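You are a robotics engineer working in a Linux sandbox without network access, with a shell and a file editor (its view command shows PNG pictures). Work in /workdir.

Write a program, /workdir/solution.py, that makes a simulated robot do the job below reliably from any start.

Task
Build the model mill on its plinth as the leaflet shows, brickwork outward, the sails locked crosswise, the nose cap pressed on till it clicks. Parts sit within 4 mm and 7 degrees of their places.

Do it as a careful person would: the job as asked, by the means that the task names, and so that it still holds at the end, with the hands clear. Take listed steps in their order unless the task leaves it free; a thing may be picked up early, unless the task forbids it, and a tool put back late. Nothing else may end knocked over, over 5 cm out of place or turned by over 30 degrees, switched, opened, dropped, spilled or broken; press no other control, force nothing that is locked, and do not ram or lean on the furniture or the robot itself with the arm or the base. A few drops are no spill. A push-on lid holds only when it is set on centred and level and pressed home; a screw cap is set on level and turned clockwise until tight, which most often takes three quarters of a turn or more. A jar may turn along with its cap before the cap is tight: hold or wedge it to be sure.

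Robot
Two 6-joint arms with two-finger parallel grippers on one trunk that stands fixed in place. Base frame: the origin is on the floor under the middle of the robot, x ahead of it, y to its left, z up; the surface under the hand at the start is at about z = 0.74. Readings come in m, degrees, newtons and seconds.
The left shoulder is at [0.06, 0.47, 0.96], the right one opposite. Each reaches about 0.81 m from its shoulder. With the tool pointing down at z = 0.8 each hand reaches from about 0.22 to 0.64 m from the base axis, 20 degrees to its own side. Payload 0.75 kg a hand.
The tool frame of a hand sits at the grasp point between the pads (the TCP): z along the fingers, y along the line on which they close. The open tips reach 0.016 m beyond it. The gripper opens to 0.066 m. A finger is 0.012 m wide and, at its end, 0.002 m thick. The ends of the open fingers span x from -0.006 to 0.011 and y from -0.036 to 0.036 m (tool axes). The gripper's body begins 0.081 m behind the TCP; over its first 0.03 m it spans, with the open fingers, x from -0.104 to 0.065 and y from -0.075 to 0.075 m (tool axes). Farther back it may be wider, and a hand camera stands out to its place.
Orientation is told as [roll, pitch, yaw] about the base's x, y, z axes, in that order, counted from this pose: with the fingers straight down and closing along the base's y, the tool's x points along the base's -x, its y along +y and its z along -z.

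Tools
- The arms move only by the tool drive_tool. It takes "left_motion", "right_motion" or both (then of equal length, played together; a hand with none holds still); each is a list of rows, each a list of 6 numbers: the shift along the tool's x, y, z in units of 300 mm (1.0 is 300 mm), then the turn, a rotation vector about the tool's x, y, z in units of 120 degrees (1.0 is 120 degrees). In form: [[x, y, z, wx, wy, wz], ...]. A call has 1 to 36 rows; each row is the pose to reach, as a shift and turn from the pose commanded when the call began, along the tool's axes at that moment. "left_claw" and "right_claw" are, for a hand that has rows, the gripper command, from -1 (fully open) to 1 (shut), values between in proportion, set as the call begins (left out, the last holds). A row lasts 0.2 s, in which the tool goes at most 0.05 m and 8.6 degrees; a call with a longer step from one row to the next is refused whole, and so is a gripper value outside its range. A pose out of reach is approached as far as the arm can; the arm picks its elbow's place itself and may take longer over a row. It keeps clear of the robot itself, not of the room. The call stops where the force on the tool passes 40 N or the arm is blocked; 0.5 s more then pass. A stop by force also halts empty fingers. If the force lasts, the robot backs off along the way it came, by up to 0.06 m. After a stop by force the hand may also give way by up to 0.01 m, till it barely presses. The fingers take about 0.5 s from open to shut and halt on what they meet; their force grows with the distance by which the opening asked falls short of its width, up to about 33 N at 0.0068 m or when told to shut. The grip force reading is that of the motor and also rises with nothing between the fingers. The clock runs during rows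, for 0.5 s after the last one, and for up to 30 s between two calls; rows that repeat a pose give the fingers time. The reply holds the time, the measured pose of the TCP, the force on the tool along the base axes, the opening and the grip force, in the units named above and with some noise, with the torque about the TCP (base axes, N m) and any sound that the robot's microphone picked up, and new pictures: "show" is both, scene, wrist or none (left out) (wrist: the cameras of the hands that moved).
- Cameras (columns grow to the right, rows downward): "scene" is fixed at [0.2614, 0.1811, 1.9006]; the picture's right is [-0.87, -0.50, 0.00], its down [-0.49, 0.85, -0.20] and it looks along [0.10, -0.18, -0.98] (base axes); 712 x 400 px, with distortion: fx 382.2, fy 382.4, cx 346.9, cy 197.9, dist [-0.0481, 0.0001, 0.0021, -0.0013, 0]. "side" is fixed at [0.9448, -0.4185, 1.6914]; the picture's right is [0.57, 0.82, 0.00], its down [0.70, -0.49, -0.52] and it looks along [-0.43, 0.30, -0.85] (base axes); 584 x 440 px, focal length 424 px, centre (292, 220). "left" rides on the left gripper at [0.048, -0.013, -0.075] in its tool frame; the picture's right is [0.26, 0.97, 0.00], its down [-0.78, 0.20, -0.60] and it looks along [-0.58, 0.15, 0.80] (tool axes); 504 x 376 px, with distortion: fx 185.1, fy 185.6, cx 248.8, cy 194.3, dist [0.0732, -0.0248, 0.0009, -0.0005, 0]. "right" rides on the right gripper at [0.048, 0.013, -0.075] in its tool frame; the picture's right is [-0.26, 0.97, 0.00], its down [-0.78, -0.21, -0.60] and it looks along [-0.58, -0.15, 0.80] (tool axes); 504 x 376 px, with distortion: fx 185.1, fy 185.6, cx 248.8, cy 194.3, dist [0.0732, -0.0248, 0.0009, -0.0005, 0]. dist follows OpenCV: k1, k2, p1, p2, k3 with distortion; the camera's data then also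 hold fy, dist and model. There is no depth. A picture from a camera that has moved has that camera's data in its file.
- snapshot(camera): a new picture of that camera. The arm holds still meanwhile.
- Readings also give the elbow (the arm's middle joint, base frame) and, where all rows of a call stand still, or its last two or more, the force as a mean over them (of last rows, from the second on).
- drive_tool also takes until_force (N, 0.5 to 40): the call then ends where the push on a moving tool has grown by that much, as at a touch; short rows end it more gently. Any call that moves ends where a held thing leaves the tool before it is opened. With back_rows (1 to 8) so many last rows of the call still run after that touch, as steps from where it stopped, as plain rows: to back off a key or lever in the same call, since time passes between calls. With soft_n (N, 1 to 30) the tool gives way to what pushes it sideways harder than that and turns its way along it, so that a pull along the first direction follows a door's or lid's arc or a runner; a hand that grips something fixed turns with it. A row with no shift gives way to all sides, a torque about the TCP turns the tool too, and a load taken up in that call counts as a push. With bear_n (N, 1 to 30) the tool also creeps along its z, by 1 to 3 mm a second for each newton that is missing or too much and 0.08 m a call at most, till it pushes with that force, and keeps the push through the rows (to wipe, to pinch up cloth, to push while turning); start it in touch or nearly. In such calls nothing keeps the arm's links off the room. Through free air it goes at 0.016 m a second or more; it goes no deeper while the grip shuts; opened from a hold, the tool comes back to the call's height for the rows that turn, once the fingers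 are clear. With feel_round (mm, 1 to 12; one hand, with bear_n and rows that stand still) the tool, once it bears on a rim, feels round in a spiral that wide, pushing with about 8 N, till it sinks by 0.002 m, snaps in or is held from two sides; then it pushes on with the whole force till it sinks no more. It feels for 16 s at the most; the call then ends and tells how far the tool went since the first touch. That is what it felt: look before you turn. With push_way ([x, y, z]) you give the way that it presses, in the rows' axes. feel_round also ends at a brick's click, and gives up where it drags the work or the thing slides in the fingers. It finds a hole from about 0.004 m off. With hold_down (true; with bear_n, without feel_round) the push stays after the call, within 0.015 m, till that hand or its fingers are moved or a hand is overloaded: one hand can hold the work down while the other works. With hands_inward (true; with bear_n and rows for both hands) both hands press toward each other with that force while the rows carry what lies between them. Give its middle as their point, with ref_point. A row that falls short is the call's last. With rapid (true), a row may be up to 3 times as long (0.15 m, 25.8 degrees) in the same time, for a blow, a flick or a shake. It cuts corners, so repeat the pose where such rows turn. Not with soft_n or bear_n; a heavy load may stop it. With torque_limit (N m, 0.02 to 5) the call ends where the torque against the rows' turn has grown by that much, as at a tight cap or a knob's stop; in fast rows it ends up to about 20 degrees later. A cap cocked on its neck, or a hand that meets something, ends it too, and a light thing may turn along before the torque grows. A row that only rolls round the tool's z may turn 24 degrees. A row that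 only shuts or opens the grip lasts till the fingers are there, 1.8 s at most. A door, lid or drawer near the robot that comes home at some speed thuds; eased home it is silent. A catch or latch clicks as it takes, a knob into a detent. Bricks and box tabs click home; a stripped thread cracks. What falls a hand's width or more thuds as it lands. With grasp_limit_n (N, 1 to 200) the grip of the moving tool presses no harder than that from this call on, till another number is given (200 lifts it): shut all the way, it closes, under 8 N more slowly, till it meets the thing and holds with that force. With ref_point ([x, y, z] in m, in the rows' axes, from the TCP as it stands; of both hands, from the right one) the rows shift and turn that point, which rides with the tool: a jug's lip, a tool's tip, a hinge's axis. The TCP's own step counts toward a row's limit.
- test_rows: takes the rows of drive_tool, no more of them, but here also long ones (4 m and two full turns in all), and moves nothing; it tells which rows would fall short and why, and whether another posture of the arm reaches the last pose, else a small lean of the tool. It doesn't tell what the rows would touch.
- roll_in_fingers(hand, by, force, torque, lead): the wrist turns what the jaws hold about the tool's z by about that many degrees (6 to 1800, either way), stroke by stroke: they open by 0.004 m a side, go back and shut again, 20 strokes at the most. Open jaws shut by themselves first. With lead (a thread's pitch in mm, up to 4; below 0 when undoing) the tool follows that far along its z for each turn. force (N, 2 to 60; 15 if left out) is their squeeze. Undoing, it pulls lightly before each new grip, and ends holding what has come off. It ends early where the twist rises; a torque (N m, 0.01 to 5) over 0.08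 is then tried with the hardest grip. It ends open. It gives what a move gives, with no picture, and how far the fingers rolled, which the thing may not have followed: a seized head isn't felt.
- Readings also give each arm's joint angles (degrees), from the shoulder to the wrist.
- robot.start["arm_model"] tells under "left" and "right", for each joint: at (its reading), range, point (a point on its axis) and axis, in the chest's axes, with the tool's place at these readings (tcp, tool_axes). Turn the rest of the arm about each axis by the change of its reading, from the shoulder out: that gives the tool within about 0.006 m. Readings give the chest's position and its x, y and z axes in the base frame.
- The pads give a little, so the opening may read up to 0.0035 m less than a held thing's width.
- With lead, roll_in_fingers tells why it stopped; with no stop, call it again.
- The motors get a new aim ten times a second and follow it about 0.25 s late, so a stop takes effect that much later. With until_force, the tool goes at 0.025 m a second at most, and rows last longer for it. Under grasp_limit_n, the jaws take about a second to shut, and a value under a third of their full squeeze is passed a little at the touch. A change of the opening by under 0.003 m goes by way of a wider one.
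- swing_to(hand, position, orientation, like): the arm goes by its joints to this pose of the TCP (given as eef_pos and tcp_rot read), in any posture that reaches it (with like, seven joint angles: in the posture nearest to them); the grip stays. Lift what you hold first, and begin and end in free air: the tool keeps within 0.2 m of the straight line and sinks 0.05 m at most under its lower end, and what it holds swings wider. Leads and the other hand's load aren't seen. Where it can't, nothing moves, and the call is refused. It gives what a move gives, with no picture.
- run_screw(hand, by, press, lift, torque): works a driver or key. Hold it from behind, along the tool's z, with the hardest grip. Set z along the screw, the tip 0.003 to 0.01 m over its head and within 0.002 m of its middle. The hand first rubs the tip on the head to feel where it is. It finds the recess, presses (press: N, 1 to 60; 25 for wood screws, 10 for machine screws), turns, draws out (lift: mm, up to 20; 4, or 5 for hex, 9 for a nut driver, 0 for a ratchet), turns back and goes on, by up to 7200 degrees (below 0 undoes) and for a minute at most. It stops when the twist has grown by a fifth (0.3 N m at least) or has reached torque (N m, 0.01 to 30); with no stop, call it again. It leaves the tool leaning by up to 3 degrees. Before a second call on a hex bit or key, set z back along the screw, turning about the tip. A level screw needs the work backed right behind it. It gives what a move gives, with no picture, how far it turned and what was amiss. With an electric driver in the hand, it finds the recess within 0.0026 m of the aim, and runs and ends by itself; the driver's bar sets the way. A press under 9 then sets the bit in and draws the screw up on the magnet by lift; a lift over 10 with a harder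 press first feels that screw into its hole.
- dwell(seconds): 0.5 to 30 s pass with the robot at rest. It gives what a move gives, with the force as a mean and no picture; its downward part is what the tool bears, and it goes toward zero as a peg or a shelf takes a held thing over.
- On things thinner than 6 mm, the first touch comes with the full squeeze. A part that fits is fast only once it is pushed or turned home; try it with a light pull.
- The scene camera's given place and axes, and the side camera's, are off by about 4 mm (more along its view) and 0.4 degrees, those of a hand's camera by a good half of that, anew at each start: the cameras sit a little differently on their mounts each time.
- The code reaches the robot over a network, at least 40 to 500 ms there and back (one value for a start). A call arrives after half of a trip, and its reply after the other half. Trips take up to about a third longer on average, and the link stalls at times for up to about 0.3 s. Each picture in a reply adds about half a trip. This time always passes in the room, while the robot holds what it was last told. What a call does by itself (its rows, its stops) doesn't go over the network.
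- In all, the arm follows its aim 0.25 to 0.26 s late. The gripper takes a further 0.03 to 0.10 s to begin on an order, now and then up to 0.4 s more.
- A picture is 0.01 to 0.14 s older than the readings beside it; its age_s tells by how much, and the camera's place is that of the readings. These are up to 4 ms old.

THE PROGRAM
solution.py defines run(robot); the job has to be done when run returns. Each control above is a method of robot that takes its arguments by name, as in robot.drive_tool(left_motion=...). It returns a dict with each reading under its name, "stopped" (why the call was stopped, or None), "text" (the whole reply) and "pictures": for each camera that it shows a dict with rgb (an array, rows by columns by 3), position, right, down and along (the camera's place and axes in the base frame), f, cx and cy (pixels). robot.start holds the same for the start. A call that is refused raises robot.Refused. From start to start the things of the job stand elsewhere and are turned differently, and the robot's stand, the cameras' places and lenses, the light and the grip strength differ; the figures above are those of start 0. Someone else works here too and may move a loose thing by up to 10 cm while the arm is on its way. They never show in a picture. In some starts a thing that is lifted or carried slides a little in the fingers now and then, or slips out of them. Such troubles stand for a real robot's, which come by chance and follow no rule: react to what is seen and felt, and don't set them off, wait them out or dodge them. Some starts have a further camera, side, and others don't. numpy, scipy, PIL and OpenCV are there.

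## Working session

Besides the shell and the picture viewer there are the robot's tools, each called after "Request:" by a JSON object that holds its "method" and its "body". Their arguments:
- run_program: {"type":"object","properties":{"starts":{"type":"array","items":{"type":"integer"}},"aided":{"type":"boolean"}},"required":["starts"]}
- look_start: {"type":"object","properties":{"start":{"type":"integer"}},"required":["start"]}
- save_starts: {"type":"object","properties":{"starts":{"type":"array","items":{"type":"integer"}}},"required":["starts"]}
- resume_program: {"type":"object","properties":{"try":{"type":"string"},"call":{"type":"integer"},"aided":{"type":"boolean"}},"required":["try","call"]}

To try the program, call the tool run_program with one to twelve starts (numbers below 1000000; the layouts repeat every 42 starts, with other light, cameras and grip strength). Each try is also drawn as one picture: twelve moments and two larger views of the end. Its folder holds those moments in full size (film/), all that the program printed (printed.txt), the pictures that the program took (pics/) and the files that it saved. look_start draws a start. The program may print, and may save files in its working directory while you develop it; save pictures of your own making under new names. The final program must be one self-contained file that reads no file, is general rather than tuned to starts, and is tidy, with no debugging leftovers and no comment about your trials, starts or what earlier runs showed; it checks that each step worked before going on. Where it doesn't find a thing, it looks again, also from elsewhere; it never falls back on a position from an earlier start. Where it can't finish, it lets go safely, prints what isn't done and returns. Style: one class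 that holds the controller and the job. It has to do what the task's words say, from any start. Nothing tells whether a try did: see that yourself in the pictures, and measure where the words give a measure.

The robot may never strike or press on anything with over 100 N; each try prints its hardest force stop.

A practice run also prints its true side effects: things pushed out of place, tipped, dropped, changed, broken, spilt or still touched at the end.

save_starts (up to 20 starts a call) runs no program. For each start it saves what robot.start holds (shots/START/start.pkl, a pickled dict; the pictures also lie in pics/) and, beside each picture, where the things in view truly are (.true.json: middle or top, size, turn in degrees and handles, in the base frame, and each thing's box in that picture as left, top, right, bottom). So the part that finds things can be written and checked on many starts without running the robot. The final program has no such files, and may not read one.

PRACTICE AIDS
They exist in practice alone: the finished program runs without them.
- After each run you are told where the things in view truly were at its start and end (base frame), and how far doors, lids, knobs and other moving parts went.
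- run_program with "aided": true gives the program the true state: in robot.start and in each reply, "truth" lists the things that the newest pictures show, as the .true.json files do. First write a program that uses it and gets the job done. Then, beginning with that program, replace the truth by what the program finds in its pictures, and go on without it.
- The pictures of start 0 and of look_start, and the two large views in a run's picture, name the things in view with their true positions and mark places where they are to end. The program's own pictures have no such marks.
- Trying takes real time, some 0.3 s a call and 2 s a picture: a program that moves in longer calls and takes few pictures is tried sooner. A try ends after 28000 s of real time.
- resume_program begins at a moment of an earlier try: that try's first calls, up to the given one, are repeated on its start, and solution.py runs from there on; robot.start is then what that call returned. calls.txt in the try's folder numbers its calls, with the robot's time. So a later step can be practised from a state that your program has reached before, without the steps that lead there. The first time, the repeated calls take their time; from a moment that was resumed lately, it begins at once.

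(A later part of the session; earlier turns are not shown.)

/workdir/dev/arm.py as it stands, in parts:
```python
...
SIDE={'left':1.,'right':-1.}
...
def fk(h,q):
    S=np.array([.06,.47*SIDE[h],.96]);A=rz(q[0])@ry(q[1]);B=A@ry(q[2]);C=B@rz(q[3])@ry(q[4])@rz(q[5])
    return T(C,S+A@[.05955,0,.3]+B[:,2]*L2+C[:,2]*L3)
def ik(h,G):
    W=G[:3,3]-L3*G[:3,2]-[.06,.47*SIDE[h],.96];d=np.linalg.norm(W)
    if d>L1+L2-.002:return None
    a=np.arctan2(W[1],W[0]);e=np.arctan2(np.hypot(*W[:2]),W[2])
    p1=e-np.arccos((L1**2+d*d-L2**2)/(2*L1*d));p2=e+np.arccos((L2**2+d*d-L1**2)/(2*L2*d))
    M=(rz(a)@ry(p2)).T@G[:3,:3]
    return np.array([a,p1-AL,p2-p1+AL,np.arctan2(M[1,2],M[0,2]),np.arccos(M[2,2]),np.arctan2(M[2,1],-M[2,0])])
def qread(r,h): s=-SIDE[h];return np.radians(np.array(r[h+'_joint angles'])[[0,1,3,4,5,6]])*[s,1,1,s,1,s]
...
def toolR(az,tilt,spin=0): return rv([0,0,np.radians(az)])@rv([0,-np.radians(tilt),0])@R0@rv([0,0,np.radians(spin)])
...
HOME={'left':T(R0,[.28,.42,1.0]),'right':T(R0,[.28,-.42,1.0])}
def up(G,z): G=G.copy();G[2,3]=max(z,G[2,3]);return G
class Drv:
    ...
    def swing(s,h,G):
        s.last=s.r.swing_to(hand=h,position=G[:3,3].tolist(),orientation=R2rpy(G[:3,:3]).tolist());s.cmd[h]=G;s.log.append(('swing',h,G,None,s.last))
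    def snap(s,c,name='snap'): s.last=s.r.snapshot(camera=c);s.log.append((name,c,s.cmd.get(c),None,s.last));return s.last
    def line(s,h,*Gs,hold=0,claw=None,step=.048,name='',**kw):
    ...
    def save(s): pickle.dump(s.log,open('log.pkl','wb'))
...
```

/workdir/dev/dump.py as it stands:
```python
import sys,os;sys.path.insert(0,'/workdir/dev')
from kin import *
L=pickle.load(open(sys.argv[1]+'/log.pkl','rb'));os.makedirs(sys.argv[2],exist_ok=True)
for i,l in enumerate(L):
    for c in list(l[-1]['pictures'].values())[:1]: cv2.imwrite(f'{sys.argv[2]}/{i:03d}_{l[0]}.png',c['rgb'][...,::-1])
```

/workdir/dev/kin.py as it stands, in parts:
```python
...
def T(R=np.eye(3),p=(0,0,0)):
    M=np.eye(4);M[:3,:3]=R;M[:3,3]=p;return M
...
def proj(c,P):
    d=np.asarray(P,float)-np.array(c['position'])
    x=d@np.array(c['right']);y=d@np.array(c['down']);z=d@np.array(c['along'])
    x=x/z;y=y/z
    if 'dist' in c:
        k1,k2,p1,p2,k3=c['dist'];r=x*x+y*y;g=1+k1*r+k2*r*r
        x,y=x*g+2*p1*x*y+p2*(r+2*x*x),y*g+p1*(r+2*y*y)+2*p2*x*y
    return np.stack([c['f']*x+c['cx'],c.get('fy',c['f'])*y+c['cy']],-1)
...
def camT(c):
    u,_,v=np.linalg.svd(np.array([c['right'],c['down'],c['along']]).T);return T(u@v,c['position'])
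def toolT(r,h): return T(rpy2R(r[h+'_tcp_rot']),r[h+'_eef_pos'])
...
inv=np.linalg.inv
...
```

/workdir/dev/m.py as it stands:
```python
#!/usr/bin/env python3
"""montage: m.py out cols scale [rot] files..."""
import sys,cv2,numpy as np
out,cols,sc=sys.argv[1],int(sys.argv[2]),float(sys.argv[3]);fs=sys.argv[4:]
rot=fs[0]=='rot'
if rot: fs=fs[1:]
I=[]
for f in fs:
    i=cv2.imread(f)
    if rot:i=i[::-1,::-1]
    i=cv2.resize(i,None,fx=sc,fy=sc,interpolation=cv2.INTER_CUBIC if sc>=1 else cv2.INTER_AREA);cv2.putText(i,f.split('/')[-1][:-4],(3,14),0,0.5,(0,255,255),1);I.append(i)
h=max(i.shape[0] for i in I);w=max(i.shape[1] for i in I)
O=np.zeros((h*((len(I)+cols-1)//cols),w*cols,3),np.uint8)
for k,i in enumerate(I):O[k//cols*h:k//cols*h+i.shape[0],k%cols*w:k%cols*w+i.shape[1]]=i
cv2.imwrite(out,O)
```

View /workdir/tmp/a.png

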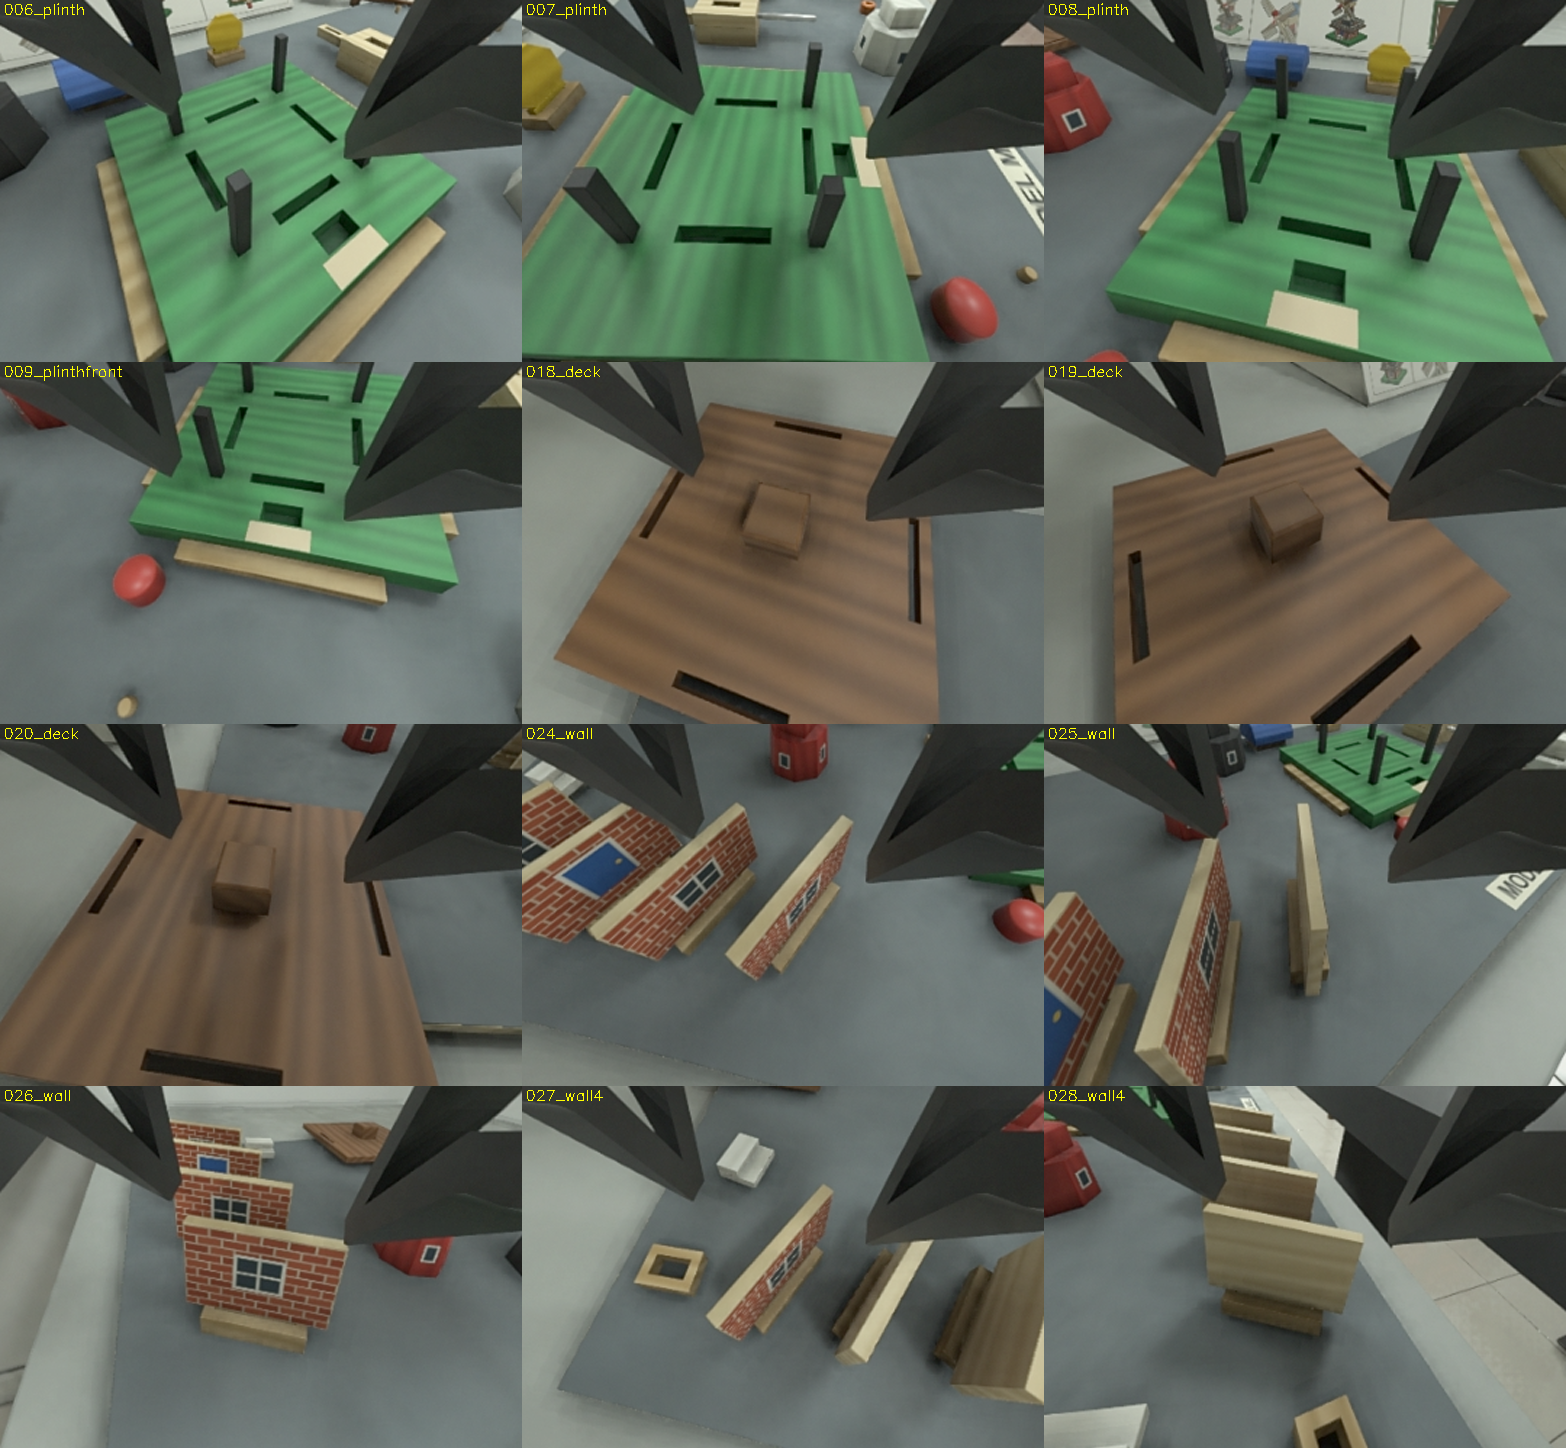

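View /workdir/tmp/b.png

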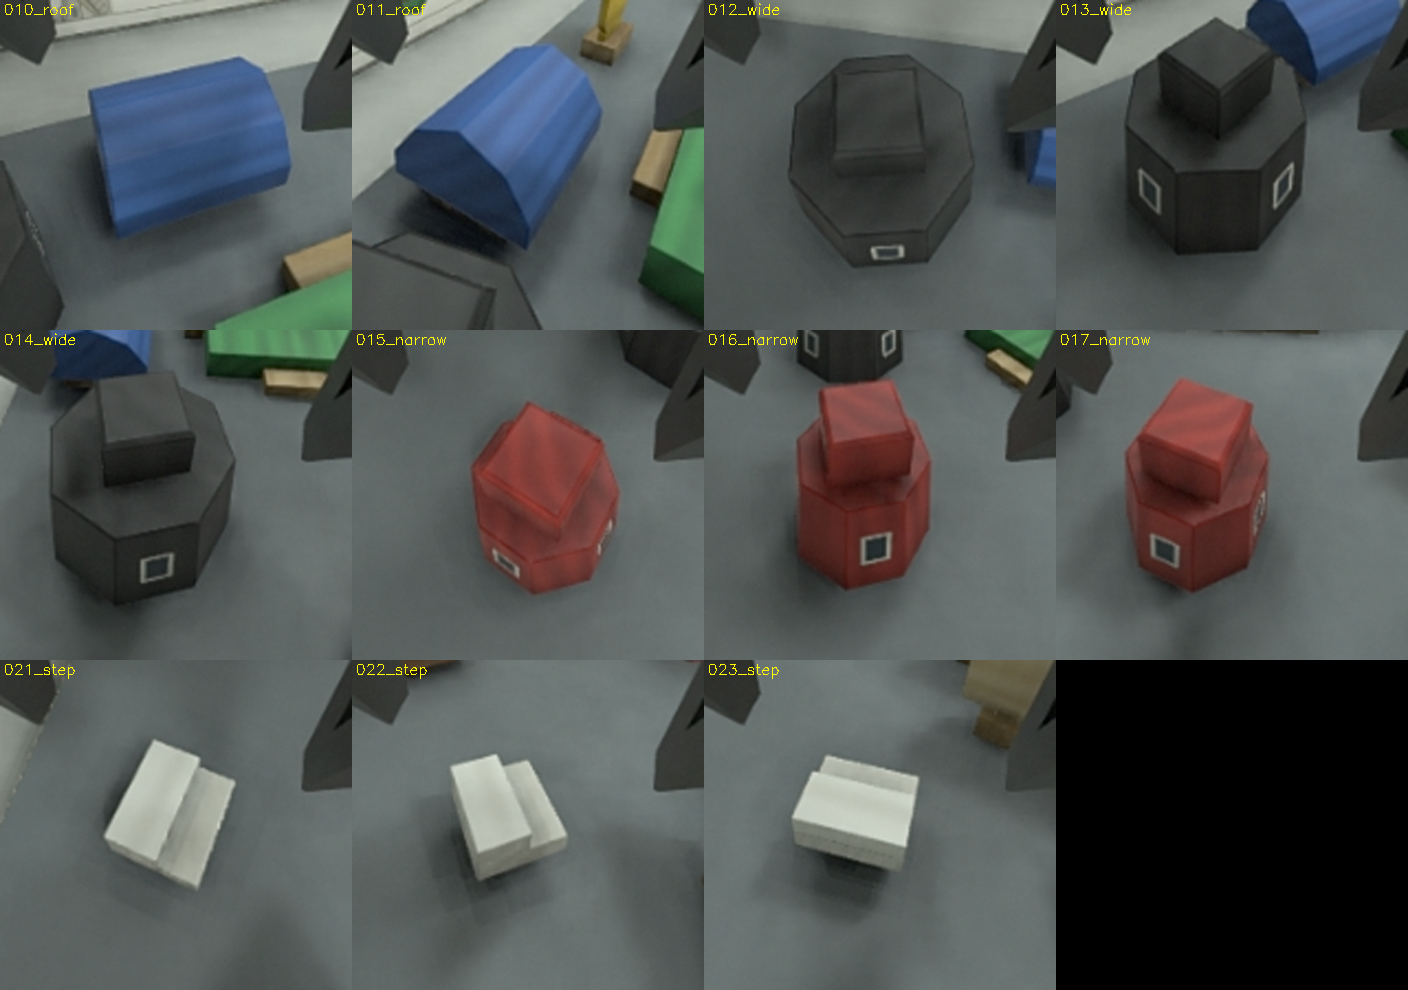

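```bash
cd /workdir; cat > tmp/an.py <<'E'
import sys;sys.path.insert(0,'dev')
from arm import *
np.set_printoptions(precision=2,suppress=True,linewidth=170,sign=' ',floatmode='fixed')
L=pickle.load(open('runs/009_start513/log.pkl','rb'))
X={}
for h in SIDE:
    Xs=[inv(toolT(l[-1],h))@camT(l[-1]['pictures'][h]) for l in L if h in l[-1]['pictures']]
    X[h]=T(Rot.from_matrix([x[:3,:3] for x in Xs]).mean().as_matrix(),np.mean([x[:3,3] for x in Xs],0))
    print(h,X[h][:3,3]*1e3,np.std([x[:3,3] for x in Xs],0)*1e3,np.degrees(np.std([Rot.from_matrix(x[:3,:3]@X[h][:3,:3].T).as_rotvec() for x in Xs],0)),Rot.from_matrix(X[h][:3,:3]).as_rotvec()*1000)
prev={}
for i,(n,h,G,P,r) in enumerate(L[:46]):
    if h not in SIDE: continue
    qc=ik(h,G)
    pic=h in r['pictures']
    M=camT(r['pictures'][h])@inv(X[h]) if pic else toolT(r,h)
    if h in prev and i>19: print(i,int(pic),'dq',np.degrees(qc-(ik(h,P[-3]) if len(P)>2 else prev[h])),'e',np.degrees(ik(h,M)-qc),'p',(M[:3,3]-G[:3,3])*1e3,'d',(M[:3,3]-r[h+'_eef_pos'])*1e3)
    prev[h]=qc
E
python3 tmp/an.py
```

```text
left [ 48.09 -12.56 -73.70] [ 0.30  0.17  0.20] [ 0.05  0.04  0.03] [-544.22 -419.22 1264.66]
right [ 46.52  13.71 -74.88] [ 0.46  0.57  0.28] [ 0.04  0.04  0.03] [-448.07 -583.57 1759.34]
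20 1 dq [ 0.00  2.86  1.68 -0.50 -4.36  1.36] e [ 0.15  0.46  0.10  0.28  0.21 -0.39] p [-2.21  2.29 -4.72] d [ 0.12  0.02 -0.31]
21 1 dq [ 0.00  4.42  1.74  0.00 -6.17 -0.00] e [ 0.04  0.34  0.07 -0.09 -0.11  0.05] p [-0.93  0.35 -2.45] d [ 0.47  0.15  0.25]
22 1 dq [ 0.00  4.91  1.48 -5.42 -5.80  6.05] e [-0.30  0.01  0.20  0.37 -0.06 -0.56] p [-1.96 -0.85 -1.04] d [ 0.00  0.09  0.15]
23 1 dq [ 0.00  4.57  1.58 -1.89 -5.77  2.85] e [ 0.06  0.30  0.18 -0.10 -0.16  0.08] p [-1.27  0.52 -2.41] d [-0.32  0.22  0.02]
24 1 dq [ 0.00  1.06  0.56 -0.00 -1.62 -0.00] e [ 0.29  0.35  0.87  0.05  0.07  0.48] p [-2.85  6.45 -6.17] d [ 0.25  0.25 -0.17]
25 1 dq [ 0.00  0.63  0.25  0.13 -0.88 -0.15] e [ 0.09  1.08  0.18  0.12  0.11 -0.24] p [-1.74  3.39 -8.30] d [-0.37  0.13 -0.01]
26 1 dq [-0.00  0.57  0.26  0.10 -0.77 -0.33] e [-0.45  0.41  0.80  0.02  0.02  0.19] p [-5.09  3.16 -5.60] d [-0.13 -0.09  0.15]
27 1 dq [ 0.00  1.39  0.62 -0.00 -2.01  0.00] e [-0.34  0.07  0.03 -0.06  0.20 -0.55] p [-1.94 -1.18 -0.51] d [ 0.26  0.02 -0.01]
28 1 dq [ 0.00  0.82  0.28 -0.36 -0.96  0.64] e [-0.25  0.32  0.53  0.44  0.07 -0.57] p [-5.27  0.99 -3.67] d [ 0.17  0.23 -0.22]
29 1 dq [ -5.10  14.20 -25.36   7.86  12.52 -23.31] e [ 0.29  0.02  1.94 -0.47 -0.47  0.86] p [ -2.96   6.40 -11.49] d [-0.16  0.10 -0.19]
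30 0 dq [-0.04  0.17 -0.41  0.01  0.24 -0.03] e [ 0.30  0.48  1.01  0.09  0.13  0.30] p [ -0.56   6.30 -11.14] d [ 0.00  0.00  0.00]
31 1 dq [-0.41  0.56 -1.21 -0.02  1.57  0.07] e [ 0.32  0.51  1.06  0.08  0.02  0.17] p [ -0.29   6.27 -11.58] d [ 0.07  0.20 -0.11]
32 0 dq [ 0.19 -1.83  4.00 -1.88 -4.51  1.90] e [ 0.10  2.43 -0.45  0.15  0.72 -0.45] p [ -0.87   3.72 -23.04] d [ 0.00  0.00  0.00]
33 1 dq [ 0.44  1.96 -3.99 -0.14  2.03  0.50] e [-0.34  0.35  1.24  0.10  0.12 -0.41] p [ -6.22   2.89 -11.25] d [-0.25  0.08  0.10]
34 0 dq [-0.21  0.29 -0.68  0.21  0.83  0.20] e [-0.11  0.55  1.06 -0.17  0.24 -0.31] p [ -4.88   3.70 -12.38] d [ 0.00  0.00  0.00]
35 1 dq [ 0.37 -0.82  1.50 -0.70 -1.75  0.69] e [-0.41  1.30  0.30  0.11  0.21 -0.22] p [ -5.21   0.40 -15.63] d [-0.10  0.04  0.32]
36 0 dq [ 0.20  2.09 -5.15 -0.06  3.06  0.21] e [-0.38  0.48  1.34  0.06 -0.04 -0.19] p [ -6.53   2.22 -13.26] d [ 0.00  0.00  0.00]
37 1 dq [ 0.34 -1.82  0.91  0.06  1.79  0.19] e [-0.45  2.19  0.60  0.16 -0.67 -0.41] p [ -4.60  -0.84 -26.01] d [-0.16  0.28  0.01]
38 0 dq [-0.21  2.16 -4.59  0.23  4.98 -0.66] e [-0.23  0.53  1.34  0.04 -0.38  0.30] p [ -4.33   1.88 -13.21] d [ 0.00  0.00  0.00]
39 1 dq [-0.05  1.34 -2.10  0.01  0.76 -0.05] e [-0.17  0.44  1.46 -0.01 -0.33  0.31] p [ -4.20   2.58 -13.15] d [-0.18  0.25  0.07]
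40 1 dq [ 6.65 -7.65 12.46 -0.56 -0.90 -6.38] e [-0.31  1.51  0.14  0.09 -0.10  0.38] p [ -2.79  -0.10 -10.37] d [ 0.31 -0.10 -0.27]
41 0 dq [-0.01 -0.11  0.24  0.00 -0.13 -0.01] e [-0.33  1.41  0.24  0.03 -0.16  0.37] p [ -3.26  -0.09 -10.21] d [ 0.00  0.00  0.00]
42 1 dq [-0.74 -0.41  0.15  0.30  1.42 -1.24] e [ 0.47  1.46  0.08 -0.16 -0.29  0.49] p [ 0.65  2.64 -9.71] d [ 0.49 -0.31  0.06]
43 0 dq [-1.64 -0.75  0.15  1.41  0.81 -4.39] e [ 0.25  1.42  0.11 -0.21 -0.15  0.52] p [-0.70  1.73 -9.47] d [ 0.00  0.00  0.00]
44 1 dq [-0.65  0.35  0.94  0.00 -1.27 -0.68] e [ 0.40  1.15  0.08 -0.19 -0.04  0.55] p [-0.07  2.57 -7.61] d [ 0.33 -0.02 -0.49]
45 0 dq [ 0.49  0.03 -0.61 -0.90  0.39  0.61] e [-0.15  1.06  0.72  0.27  0.02 -0.16] p [-4.45  3.42 -9.86] d [ 0.00  0.00  0.00]
```

```bash
cd /workdir
cat > solution.py <<'E'
import sys,time
sys.path.insert(0,'/workdir/dev')
from arm import *
def run(robot):
    D=Drv(robot);rng=np.random.default_rng(0)
    for h in HOME: D.swing(h,HOME[h])
    def joints(h,q,n,name,hold=0):
        q0=ik(h,D.cmd[h]);D.line(h,*[fk(h,q0+(q-q0)*k/n) for k in range(1,n+1)],name=name,hold=hold)
    for h,s in(('left',-1),('right',1)):
        D.line(h,T(toolR(0,45),[.5,-.33*s,.99]))
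        for c in(-1,-.5,0,.5,.8,1,-1): D.line(h,D.cmd[h],claw=c,hold=2,show='wrist',name='gap')
        for P,az,t in(([.46,0,.90],45,25),([.36,-.25*s,.88],0,0)):
            G=T(toolR(az*s,t),P);D.line(h,G,name='arrive')
            for t in(.5,.5,1,2,4,8): D.last=robot.dwell(seconds=t);D.log.append(('dwell',h,G,None,D.last))
            q=ik(h,G)
            for sg in(1,-1,1):
                for k in range(7 if sg<0 else 4):
                    q=q+np.radians([.2,-.4,.4,.2,.2,.25])*sg;joints(h,q,2,'ramp')
            for t in(1,4): D.last=robot.dwell(seconds=t);D.log.append(('dwell',h,D.cmd[h],None,D.last))
        D.line(h,up(D.cmd[h],.95),HOME[h])
    D.line('right',T(toolR(0,0),[.36,-.10,.98]))
    D.line('left',T(toolR(-90,55),[.36,.0,1.04]),show='wrist',name='other')
    D.line('right',T(toolR(45,0),[.36,-.10,.98]));D.snap('left','other')
    D.line('right',T(toolR(-60,0),[.36,-.10,.98]));D.snap('left','other')
    D.save()
E
```

```text
(no output)
```

Request:
{"method": "run_program", "body": {"starts": [513,2]}}

```text
start 513: the program ran to its end; ended at 239 s after 126 calls; force stops 0; side effects: none; picture: runs/010_start513/film.png
truly, at the start (base frame, m): door wall middle [0.32, 0.265, 0.782], turned -30.0 degrees; window wall middle [0.32, 0.165, 0.782], turned -30.0 degrees; window wall middle [0.32, 0.215, 0.782], turned -30.0 degrees; window wall middle [0.32, 0.315, 0.782], turned -30.0 degrees; doorstep block middle [0.393, 0.355, 0.763], turned -13.0 degrees; gallery deck middle [0.561, 0.372, 0.768], turned 84.0 degrees; gallery railing middle [0.33, -0.255, 0.768], turned 0.0 degrees; gallery railing middle [0.33, -0.3, 0.768], turned 0.0 degrees; gallery railing middle [0.33, -0.345, 0.768], turned 0.0 degrees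; gallery railing middle [0.33, -0.39, 0.768], turned 0.0 degrees; wide storey middle [0.536, 0.134, 0.778], turned -166.0 degrees; medium storey middle [0.319, -0.123, 0.778], turned -173.0 degrees; narrow storey middle [0.447, 0.184, 0.778], turned -112.0 degrees; mill head middle [0.459, -0.15, 0.767], turned -90.0 degrees; mill roof middle [0.56, 0.06, 0.771], turned 0.0 degrees; mill fantail middle [0.56, -0.045, 0.775], turned -90.0 degrees
truly, at the end (base frame, m): door wall middle [0.32, 0.265, 0.782], turned -30.0 degrees; window wall middle [0.32, 0.165, 0.782], turned -30.0 degrees; window wall middle [0.32, 0.215, 0.782], turned -30.0 degrees; window wall middle [0.32, 0.315, 0.782], turned -30.0 degrees; doorstep block middle [0.393, 0.355, 0.763], turned -13.0 degrees; gallery deck middle [0.561, 0.372, 0.768], turned 84.0 degrees; gallery railing middle [0.33, -0.255, 0.768], turned 0.0 degrees; gallery railing middle [0.33, -0.3, 0.768], turned 0.0 degrees; gallery railing middle [0.33, -0.345, 0.768], turned 0.0 degrees; gallery railing middle [0.33, -0.39, 0.768], turned 0.0 degrees; wide storey middle [0.536, 0.134, 0.778], turned -166.0 degrees; medium storey middle [0.319, -0.123, 0.778], turned -173.0 degrees; narrow storey middle [0.447, 0.184, 0.778], turned -112.0 degrees; mill head middle [0.459, -0.15, 0.767], turned -90.0 degrees; mill roof middle [0.56, 0.06, 0.771], turned 0.0 degrees; mill fantail middle [0.56, -0.045, 0.775], turned -90.0 degrees

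start 2: the program ran to its end; ended at 245 s after 126 calls; force stops 0; side effects: none; picture: runs/010_start2/film.png
truly, at the start (base frame, m): door wall middle [0.42, 0.265, 0.782], turned -30.0 degrees; window wall middle [0.42, 0.165, 0.782], turned -30.0 degrees; window wall middle [0.42, 0.215, 0.782], turned -30.0 degrees; window wall middle [0.42, 0.315, 0.782], turned -30.0 degrees; doorstep block middle [0.475, 0.406, 0.763], turned -58.0 degrees; gallery deck middle [0.665, 0.343, 0.768], turned -165.0 degrees; gallery railing middle [0.43, -0.255, 0.768], turned 0.0 degrees; gallery railing middle [0.43, -0.3, 0.768], turned 0.0 degrees; gallery railing middle [0.43, -0.345, 0.768], turned 0.0 degrees; gallery railing middle [0.43, -0.39, 0.768], turned 0.0 degrees; wide storey middle [0.577, 0.119, 0.778], turned -176.0 degrees; medium storey middle [0.403, -0.452, 0.773], turned 55.0 degrees; narrow storey middle [0.491, 0.336, 0.778], turned -95.0 degrees; mill head middle [0.559, -0.15, 0.767], turned -90.0 degrees; mill roof middle [0.397, 0.1, 0.77], turned 85.0 degrees; mill fantail middle [0.66, -0.045, 0.775], turned -90.0 degrees
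truly, at the end (base frame, m): door wall middle [0.42, 0.265, 0.782], turned -30.0 degrees; window wall middle [0.42, 0.165, 0.782], turned -30.0 degrees; window wall middle [0.42, 0.215, 0.782], turned -30.0 degrees; window wall middle [0.42, 0.315, 0.782], turned -30.0 degrees; doorstep block middle [0.475, 0.406, 0.763], turned -58.0 degrees; gallery deck middle [0.665, 0.343, 0.768], turned -165.0 degrees; gallery railing middle [0.43, -0.255, 0.768], turned 0.0 degrees; gallery railing middle [0.43, -0.3, 0.768], turned 0.0 degrees; gallery railing middle [0.43, -0.345, 0.768], turned 0.0 degrees; gallery railing middle [0.43, -0.39, 0.768], turned 0.0 degrees; wide storey middle [0.577, 0.119, 0.778], turned -176.0 degrees; medium storey middle [0.403, -0.452, 0.773], turned 55.0 degrees; narrow storey middle [0.491, 0.336, 0.778], turned -95.0 degrees; mill head middle [0.559, -0.15, 0.767], turned -90.0 degrees; mill roof middle [0.397, 0.1, 0.77], turned 85.0 degrees; mill fantail middle [0.66, -0.045, 0.775], turned -90.0 degrees
```

```bash
cd /workdir; cat > tmp/an.py <<'E'
import sys;sys.path.insert(0,'dev')
from arm import *
np.set_printoptions(precision=2,suppress=True,linewidth=170,sign=' ',floatmode='fixed')
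L=pickle.load(open('runs/010_start513/log.pkl','rb'))
for i,(n,h,G,P,r) in enumerate(L[:60]):
    if h not in SIDE: continue
    if n=='gap':print(r[h+'_finger_gap'],r[h+'_finger_force']);continue
    qc=ik(h,G);q=qread(r,h)
    print(n[:3],r['time'],'q',np.degrees(q)[:3].round(1),'e',np.degrees(q-qc),'F',r[h+'_wrist_force'])
E
python3 tmp/an.py;python3 dev/dump.py runs/010_start513 tmp/u;  dev/m.py tmp/a.png 3 1 rot $(ls tmp/u/*gap* | sed -n '1p;3p;5p;8p;10p;12p') tmp/u/*other*
```

```text
swi 1.7 q [-13.00 -23.40 125.40] e [-0.20  0.80  0.00 -0.00  0.19 -0.10] F [3.6, -1.6, 1.7]
swi 4.0 q [ 13.10 -23.40 125.40] e [ 0.30  0.80  0.00  0.00  0.19 -0.10] F [3.5, 2.3, 2.2]
 6.1 q [-24.80   0.00 116.40] e [ 0.31  0.11  0.86 -1.13  0.67  1.28] F [-5.0, 2.9, 1.6]
0.0661 0.1
0.0499 0.0
0.033 0.0
0.0159 0.1
0.0058 0.0
0.0 17.3
0.0659 0.0
arr 19.9 q [-48.20  33.30  75.80] e [ 0.06  0.35  1.13 -0.06  0.14 -0.08] F [-5.6, 6.6, 0.0]
arr 20.9 q [-50.10  40.90  63.90] e [ 0.23  0.21  1.58  0.25 -0.12 -0.32] F [-6.3, 7.6, -0.1]
dwe 22.1 q [-50.20  41.10  63.50] e [ 0.13  0.41  1.18  0.15  0.08 -0.32] F [-6.5, 7.6, -0.5]
dwe 23.4 q [-50.20  41.20  63.50] e [ 0.13  0.51  1.18  0.15  0.08 -0.32] F [-6.2, 7.0, 0.0]
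dwe 25.2 q [-50.20  41.20  63.40] e [ 0.13  0.51  1.08  0.15  0.08 -0.32] F [-5.2, 6.6, -0.1]
dwe 27.9 q [-50.20  41.20  63.30] e [ 0.13  0.51  0.98  0.15  0.08 -0.32] F [-5.0, 5.7, -0.1]
dwe 32.6 q [-50.20  41.30  63.20] e [ 0.13  0.61  0.88  0.15  0.08 -0.32] F [-4.5, 5.8, 0.1]
dwe 41.4 q [-50.20  41.40  63.10] e [ 0.13  0.71  0.78  0.15  0.08 -0.32] F [-2.4, 2.7, 0.1]
ram 42.6 q [-50.20  41.40  63.10] e [-0.07  1.11  0.38 -0.15  0.28 -0.07] F [-1.6, 0.0, -0.7]
ram 43.8 q [-50.20  41.40  63.10] e [-0.27  1.51 -0.02 -0.15  0.18 -0.12] F [3.7, -5.5, 0.6]
ram 44.9 q [-50.10  41.40  63.90] e [-0.37  1.91  0.38 -0.15 -0.02 -0.17] F [5.3, -6.6, -1.6]
ram 46.1 q [-49.70  41.30  64.20] e [-0.17  2.21  0.28 -0.35 -0.12 -0.02] F [5.8, -7.4, -2.0]
ram 47.2 q [-49.70  41.20  64.20] e [ 0.03  1.71  0.68  0.05  0.38  0.33] F [-1.7, 2.2, -2.3]
ram 48.4 q [-49.70  41.20  63.90] e [ 0.23  1.31  0.78  0.15  0.58  0.18] F [-3.9, 5.1, -0.9]
ram 49.6 q [-49.80  41.20  63.60] e [ 0.33  0.91  0.88  0.15 -0.02  0.33] F [-0.1, 0.9, 0.7]
ram 50.9 q [-50.10  41.30  63.20] e [ 0.23  0.61  0.88  0.35  0.18  0.18] F [-4.4, 5.2, -0.5]
ram 52.1 q [-50.10  41.80  62.70] e [ 0.43  0.71  0.78  0.05  0.48  0.43] F [-5.5, 7.2, 0.7]
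ram 53.2 q [-50.40  42.20  62.40] e [ 0.33  0.71  0.88  0.25  0.38  0.38] F [-6.8, 8.3, 0.7]
ram 54.4 q [-50.60  42.80  61.70] e [ 0.33  0.91  0.58  0.35  0.38  0.33] F [-6.8, 8.0, -0.6]
ram 55.5 q [-50.60  42.80  61.70] e [ 0.13  1.31  0.18  0.15  0.58 -0.02] F [-1.7, 3.5, 0.2]
ram 56.7 q [-50.60  42.80  61.90] e [-0.07  1.71 -0.02 -0.05  0.18 -0.27] F [5.1, -7.0, -0.2]
ram 57.9 q [-50.60  42.80  62.20] e [-0.27  2.11 -0.12 -0.25  0.28  0.08] F [4.7, -6.6, -0.2]
ram 59.0 q [-50.30  42.70  62.50] e [-0.17  2.41 -0.22 -0.45  0.18  0.23] F [7.6, -10.3, -1.3]
dwe 60.8 q [-50.30  42.60  62.60] e [-0.17  2.31 -0.12 -0.45  0.18  0.23] F [6.4, -9.3, -1.7]
dwe 65.6 q [-50.20  42.50  62.80] e [-0.07  2.21  0.08 -0.55  0.18  0.33] F [5.5, -7.4, -1.5]
arr 67.9 q [-36.50  13.40 111.20] e [-0.25  1.65  0.31 -0.00 -0.66  0.35] F [4.8, -3.3, -1.7]
dwe 69.2 q [-36.50  13.30 111.30] e [-0.25  1.55  0.41 -0.00 -0.56  0.25] F [4.3, -3.9, -2.5]
dwe 70.4 q [-36.50  13.30 111.30] e [-0.25  1.55  0.41  0.10 -0.56  0.15] F [4.7, -4.0, -1.1]
dwe 72.2 q [-36.50  13.30 111.30] e [-0.25  1.55  0.41  0.10 -0.56  0.15] F [3.2, -2.7, -1.9]
dwe 75.0 q [-36.50  13.20 111.40] e [-0.25  1.45  0.51  0.10 -0.56  0.05] F [3.1, -2.1, -0.8]
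dwe 79.7 q [-36.50  13.20 111.40] e [-0.25  1.45  0.51  0.10 -0.56  0.05] F [3.1, -1.9, -0.5]
dwe 88.5 q [-36.50  13.10 111.50] e [-0.25  1.35  0.61  0.10 -0.56  0.05] F [1.8, -1.0, -1.4]
ram 89.6 q [-36.40  12.90 111.50] e [-0.35  1.55  0.21 -0.10 -0.46 -0.20] F [5.0, -4.0, -1.4]
ram 90.8 q [-36.30  12.60 111.80] e [-0.45  1.65  0.11  0.00 -0.16 -0.45] F [4.3, -4.0, -2.0]
ram 92.0 q [-36.10  12.00 112.20] e [-0.45  1.45  0.11 -0.20 -0.16 -0.60] F [5.0, -4.0, -2.0]
ram 93.1 q [-35.90  11.70 112.40] e [-0.45  1.55 -0.09 -0.10  0.04 -0.35] F [4.4, -4.2, -2.3]
ram 94.3 q [-35.90  11.70 112.50] e [-0.25  1.15  0.41  0.10  0.04 -0.10] F [0.6, 0.0, -0.9]
ram 95.4 q [-35.90  11.70 112.50] e [-0.05  0.75  0.81 -0.10  0.14  0.15] F [-1.2, 0.9, -0.5]
ram 96.7 q [-35.90  11.90 112.10] e [ 0.15  0.55  0.81  0.10  0.14  0.30] F [-3.7, 5.0, 0.0]
ram 97.9 q [-35.90  12.00 112.00] e [ 0.35  0.25  1.11 -0.00 -0.26  0.35] F [-4.4, 3.8, -0.1]
ram 99.1 q [-36.10  12.50 111.30] e [ 0.35  0.35  0.81  0.20  0.14  0.40] F [-2.3, 2.6, 0.9]
ram 100.2 q [-36.20  12.80 111.10] e [ 0.45  0.25  1.01  0.10 -0.16  0.55] F [-4.1, 3.2, 0.7]
ram 101.4 q [-36.60  13.40 110.40] e [ 0.25  0.45  0.71  0.30  0.34  0.50] F [-4.6, 4.2, 0.1]
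ram 102.5 q [-36.60  13.40 110.30] e [ 0.05  0.85  0.21  0.10  0.24  0.25] F [1.7, -1.5, -0.3]
ram 103.7 q [-36.60  13.40 110.40] e [-0.15  1.25 -0.09 -0.10  0.04  0.00] F [3.7, -3.6, -1.1]
ram 105.0 q [-36.40  12.90 111.20] e [-0.15  1.15  0.31 -0.20 -0.06 -0.05] F [1.9, -2.5, -2.0]
ram 106.2 q [-36.30  12.70 111.60] e [-0.25  1.35  0.31 -0.20 -0.26 -0.20] F [4.4, -4.2, -1.7]
dwe 108.0 q [-36.30  12.60 111.60] e [-0.25  1.25  0.31 -0.20 -0.26 -0.20] F [4.7, -4.5, -1.8]
dwe 112.7 q [-36.20  12.50 111.70] e [-0.15  1.15  0.41 -0.20 -0.26 -0.20] F [2.9, -3.4, -1.6]
```

View /workdir/tmp/a.png

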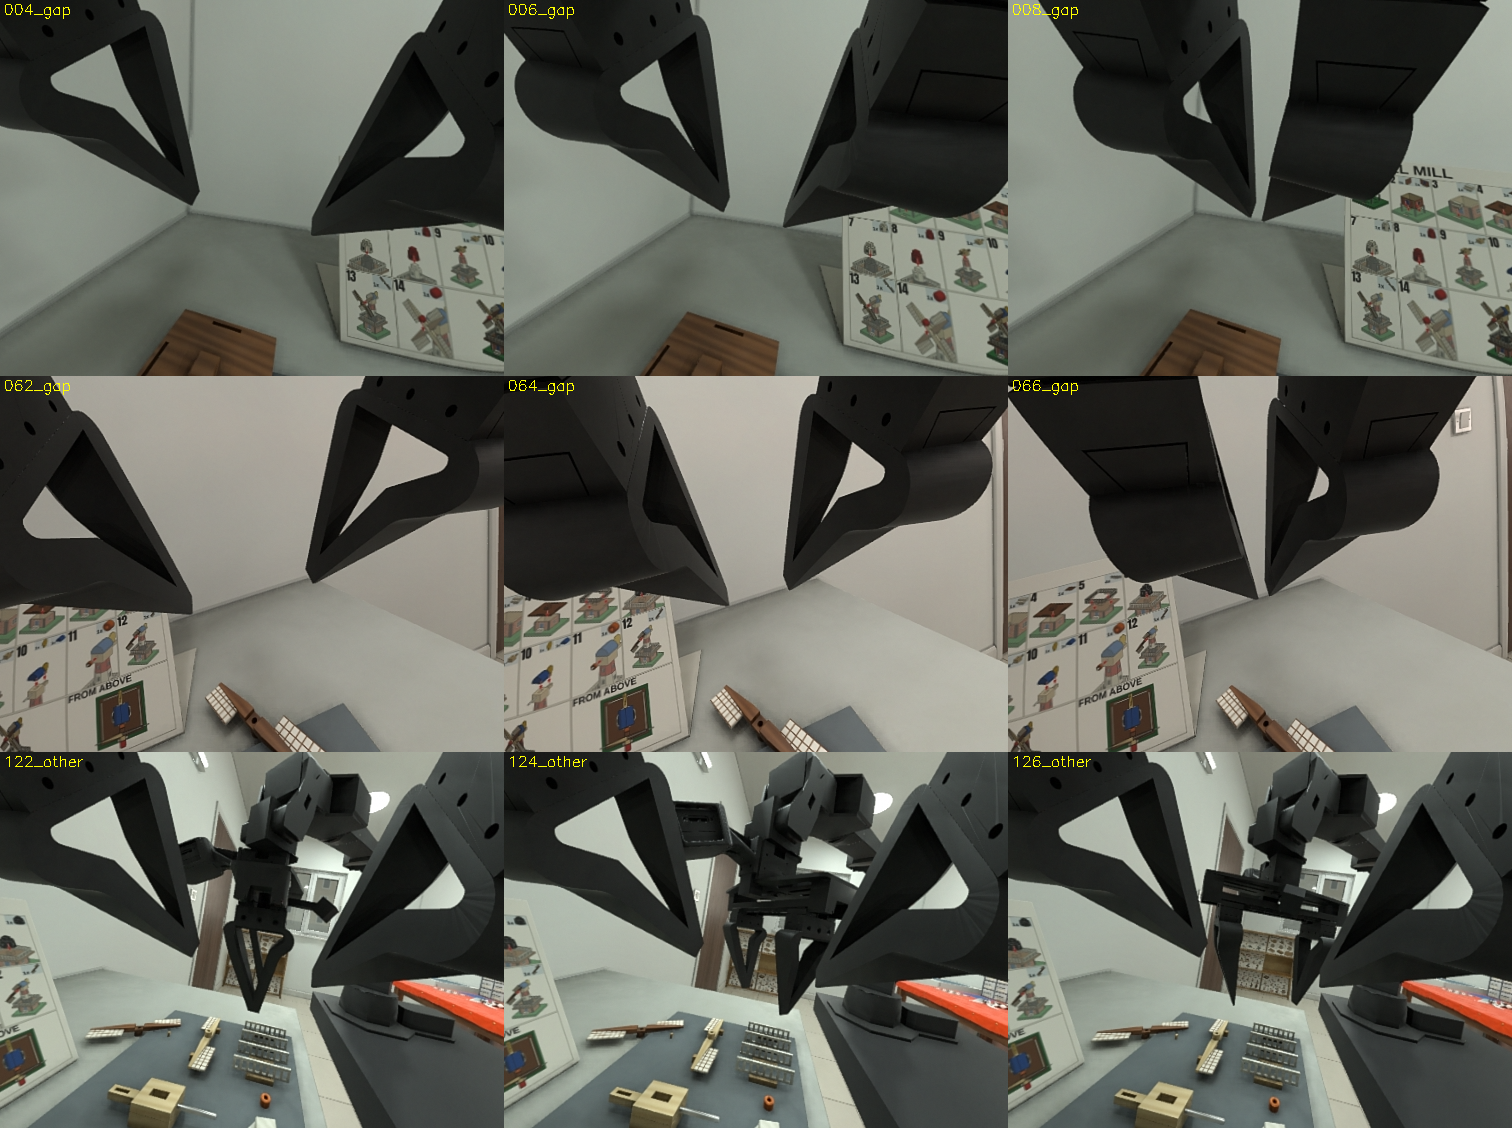

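```bash
cd /workdir
cat > tmp/f.py <<'E'
import sys;sys.path.insert(0,'dev')
from arm import *
L=pickle.load(open('runs/010_start2/log.pkl','rb'))
I=[]
for h in SIDE:
    r=[l[-1] for l in L if l[0]=='gap' and l[1]==h][0];c=r['pictures'][h];G=toolT(r,h)
    for sy in(-1,1):
        Z,X=np.meshgrid(np.arange(-70,25,.16),np.arange(-30,30,.16),indexing='ij')
        P=np.stack([X,X*0+33*sy,Z],-1)*1e-3@G[:3,:3].T+G[:3,3];uv=proj(c,P).astype(np.float32)
        o=cv2.remap(c['rgb'][...,::-1],uv[...,0],uv[...,1],cv2.INTER_CUBIC);o=(255*(o/255)**.5).astype(np.uint8)
        for x in range(-30,30,10):
            for z in range(-70,25,10):cv2.circle(o,(int((x+30)/.16),int((z+70)/.16)),2,(0,0,255) if x*z==0 else(0,255,0),-1)
        I.append(o)
cv2.imwrite('tmp/a.png',np.hstack(I))
E
python3 tmp/f.py
```

```text
(no output)
```

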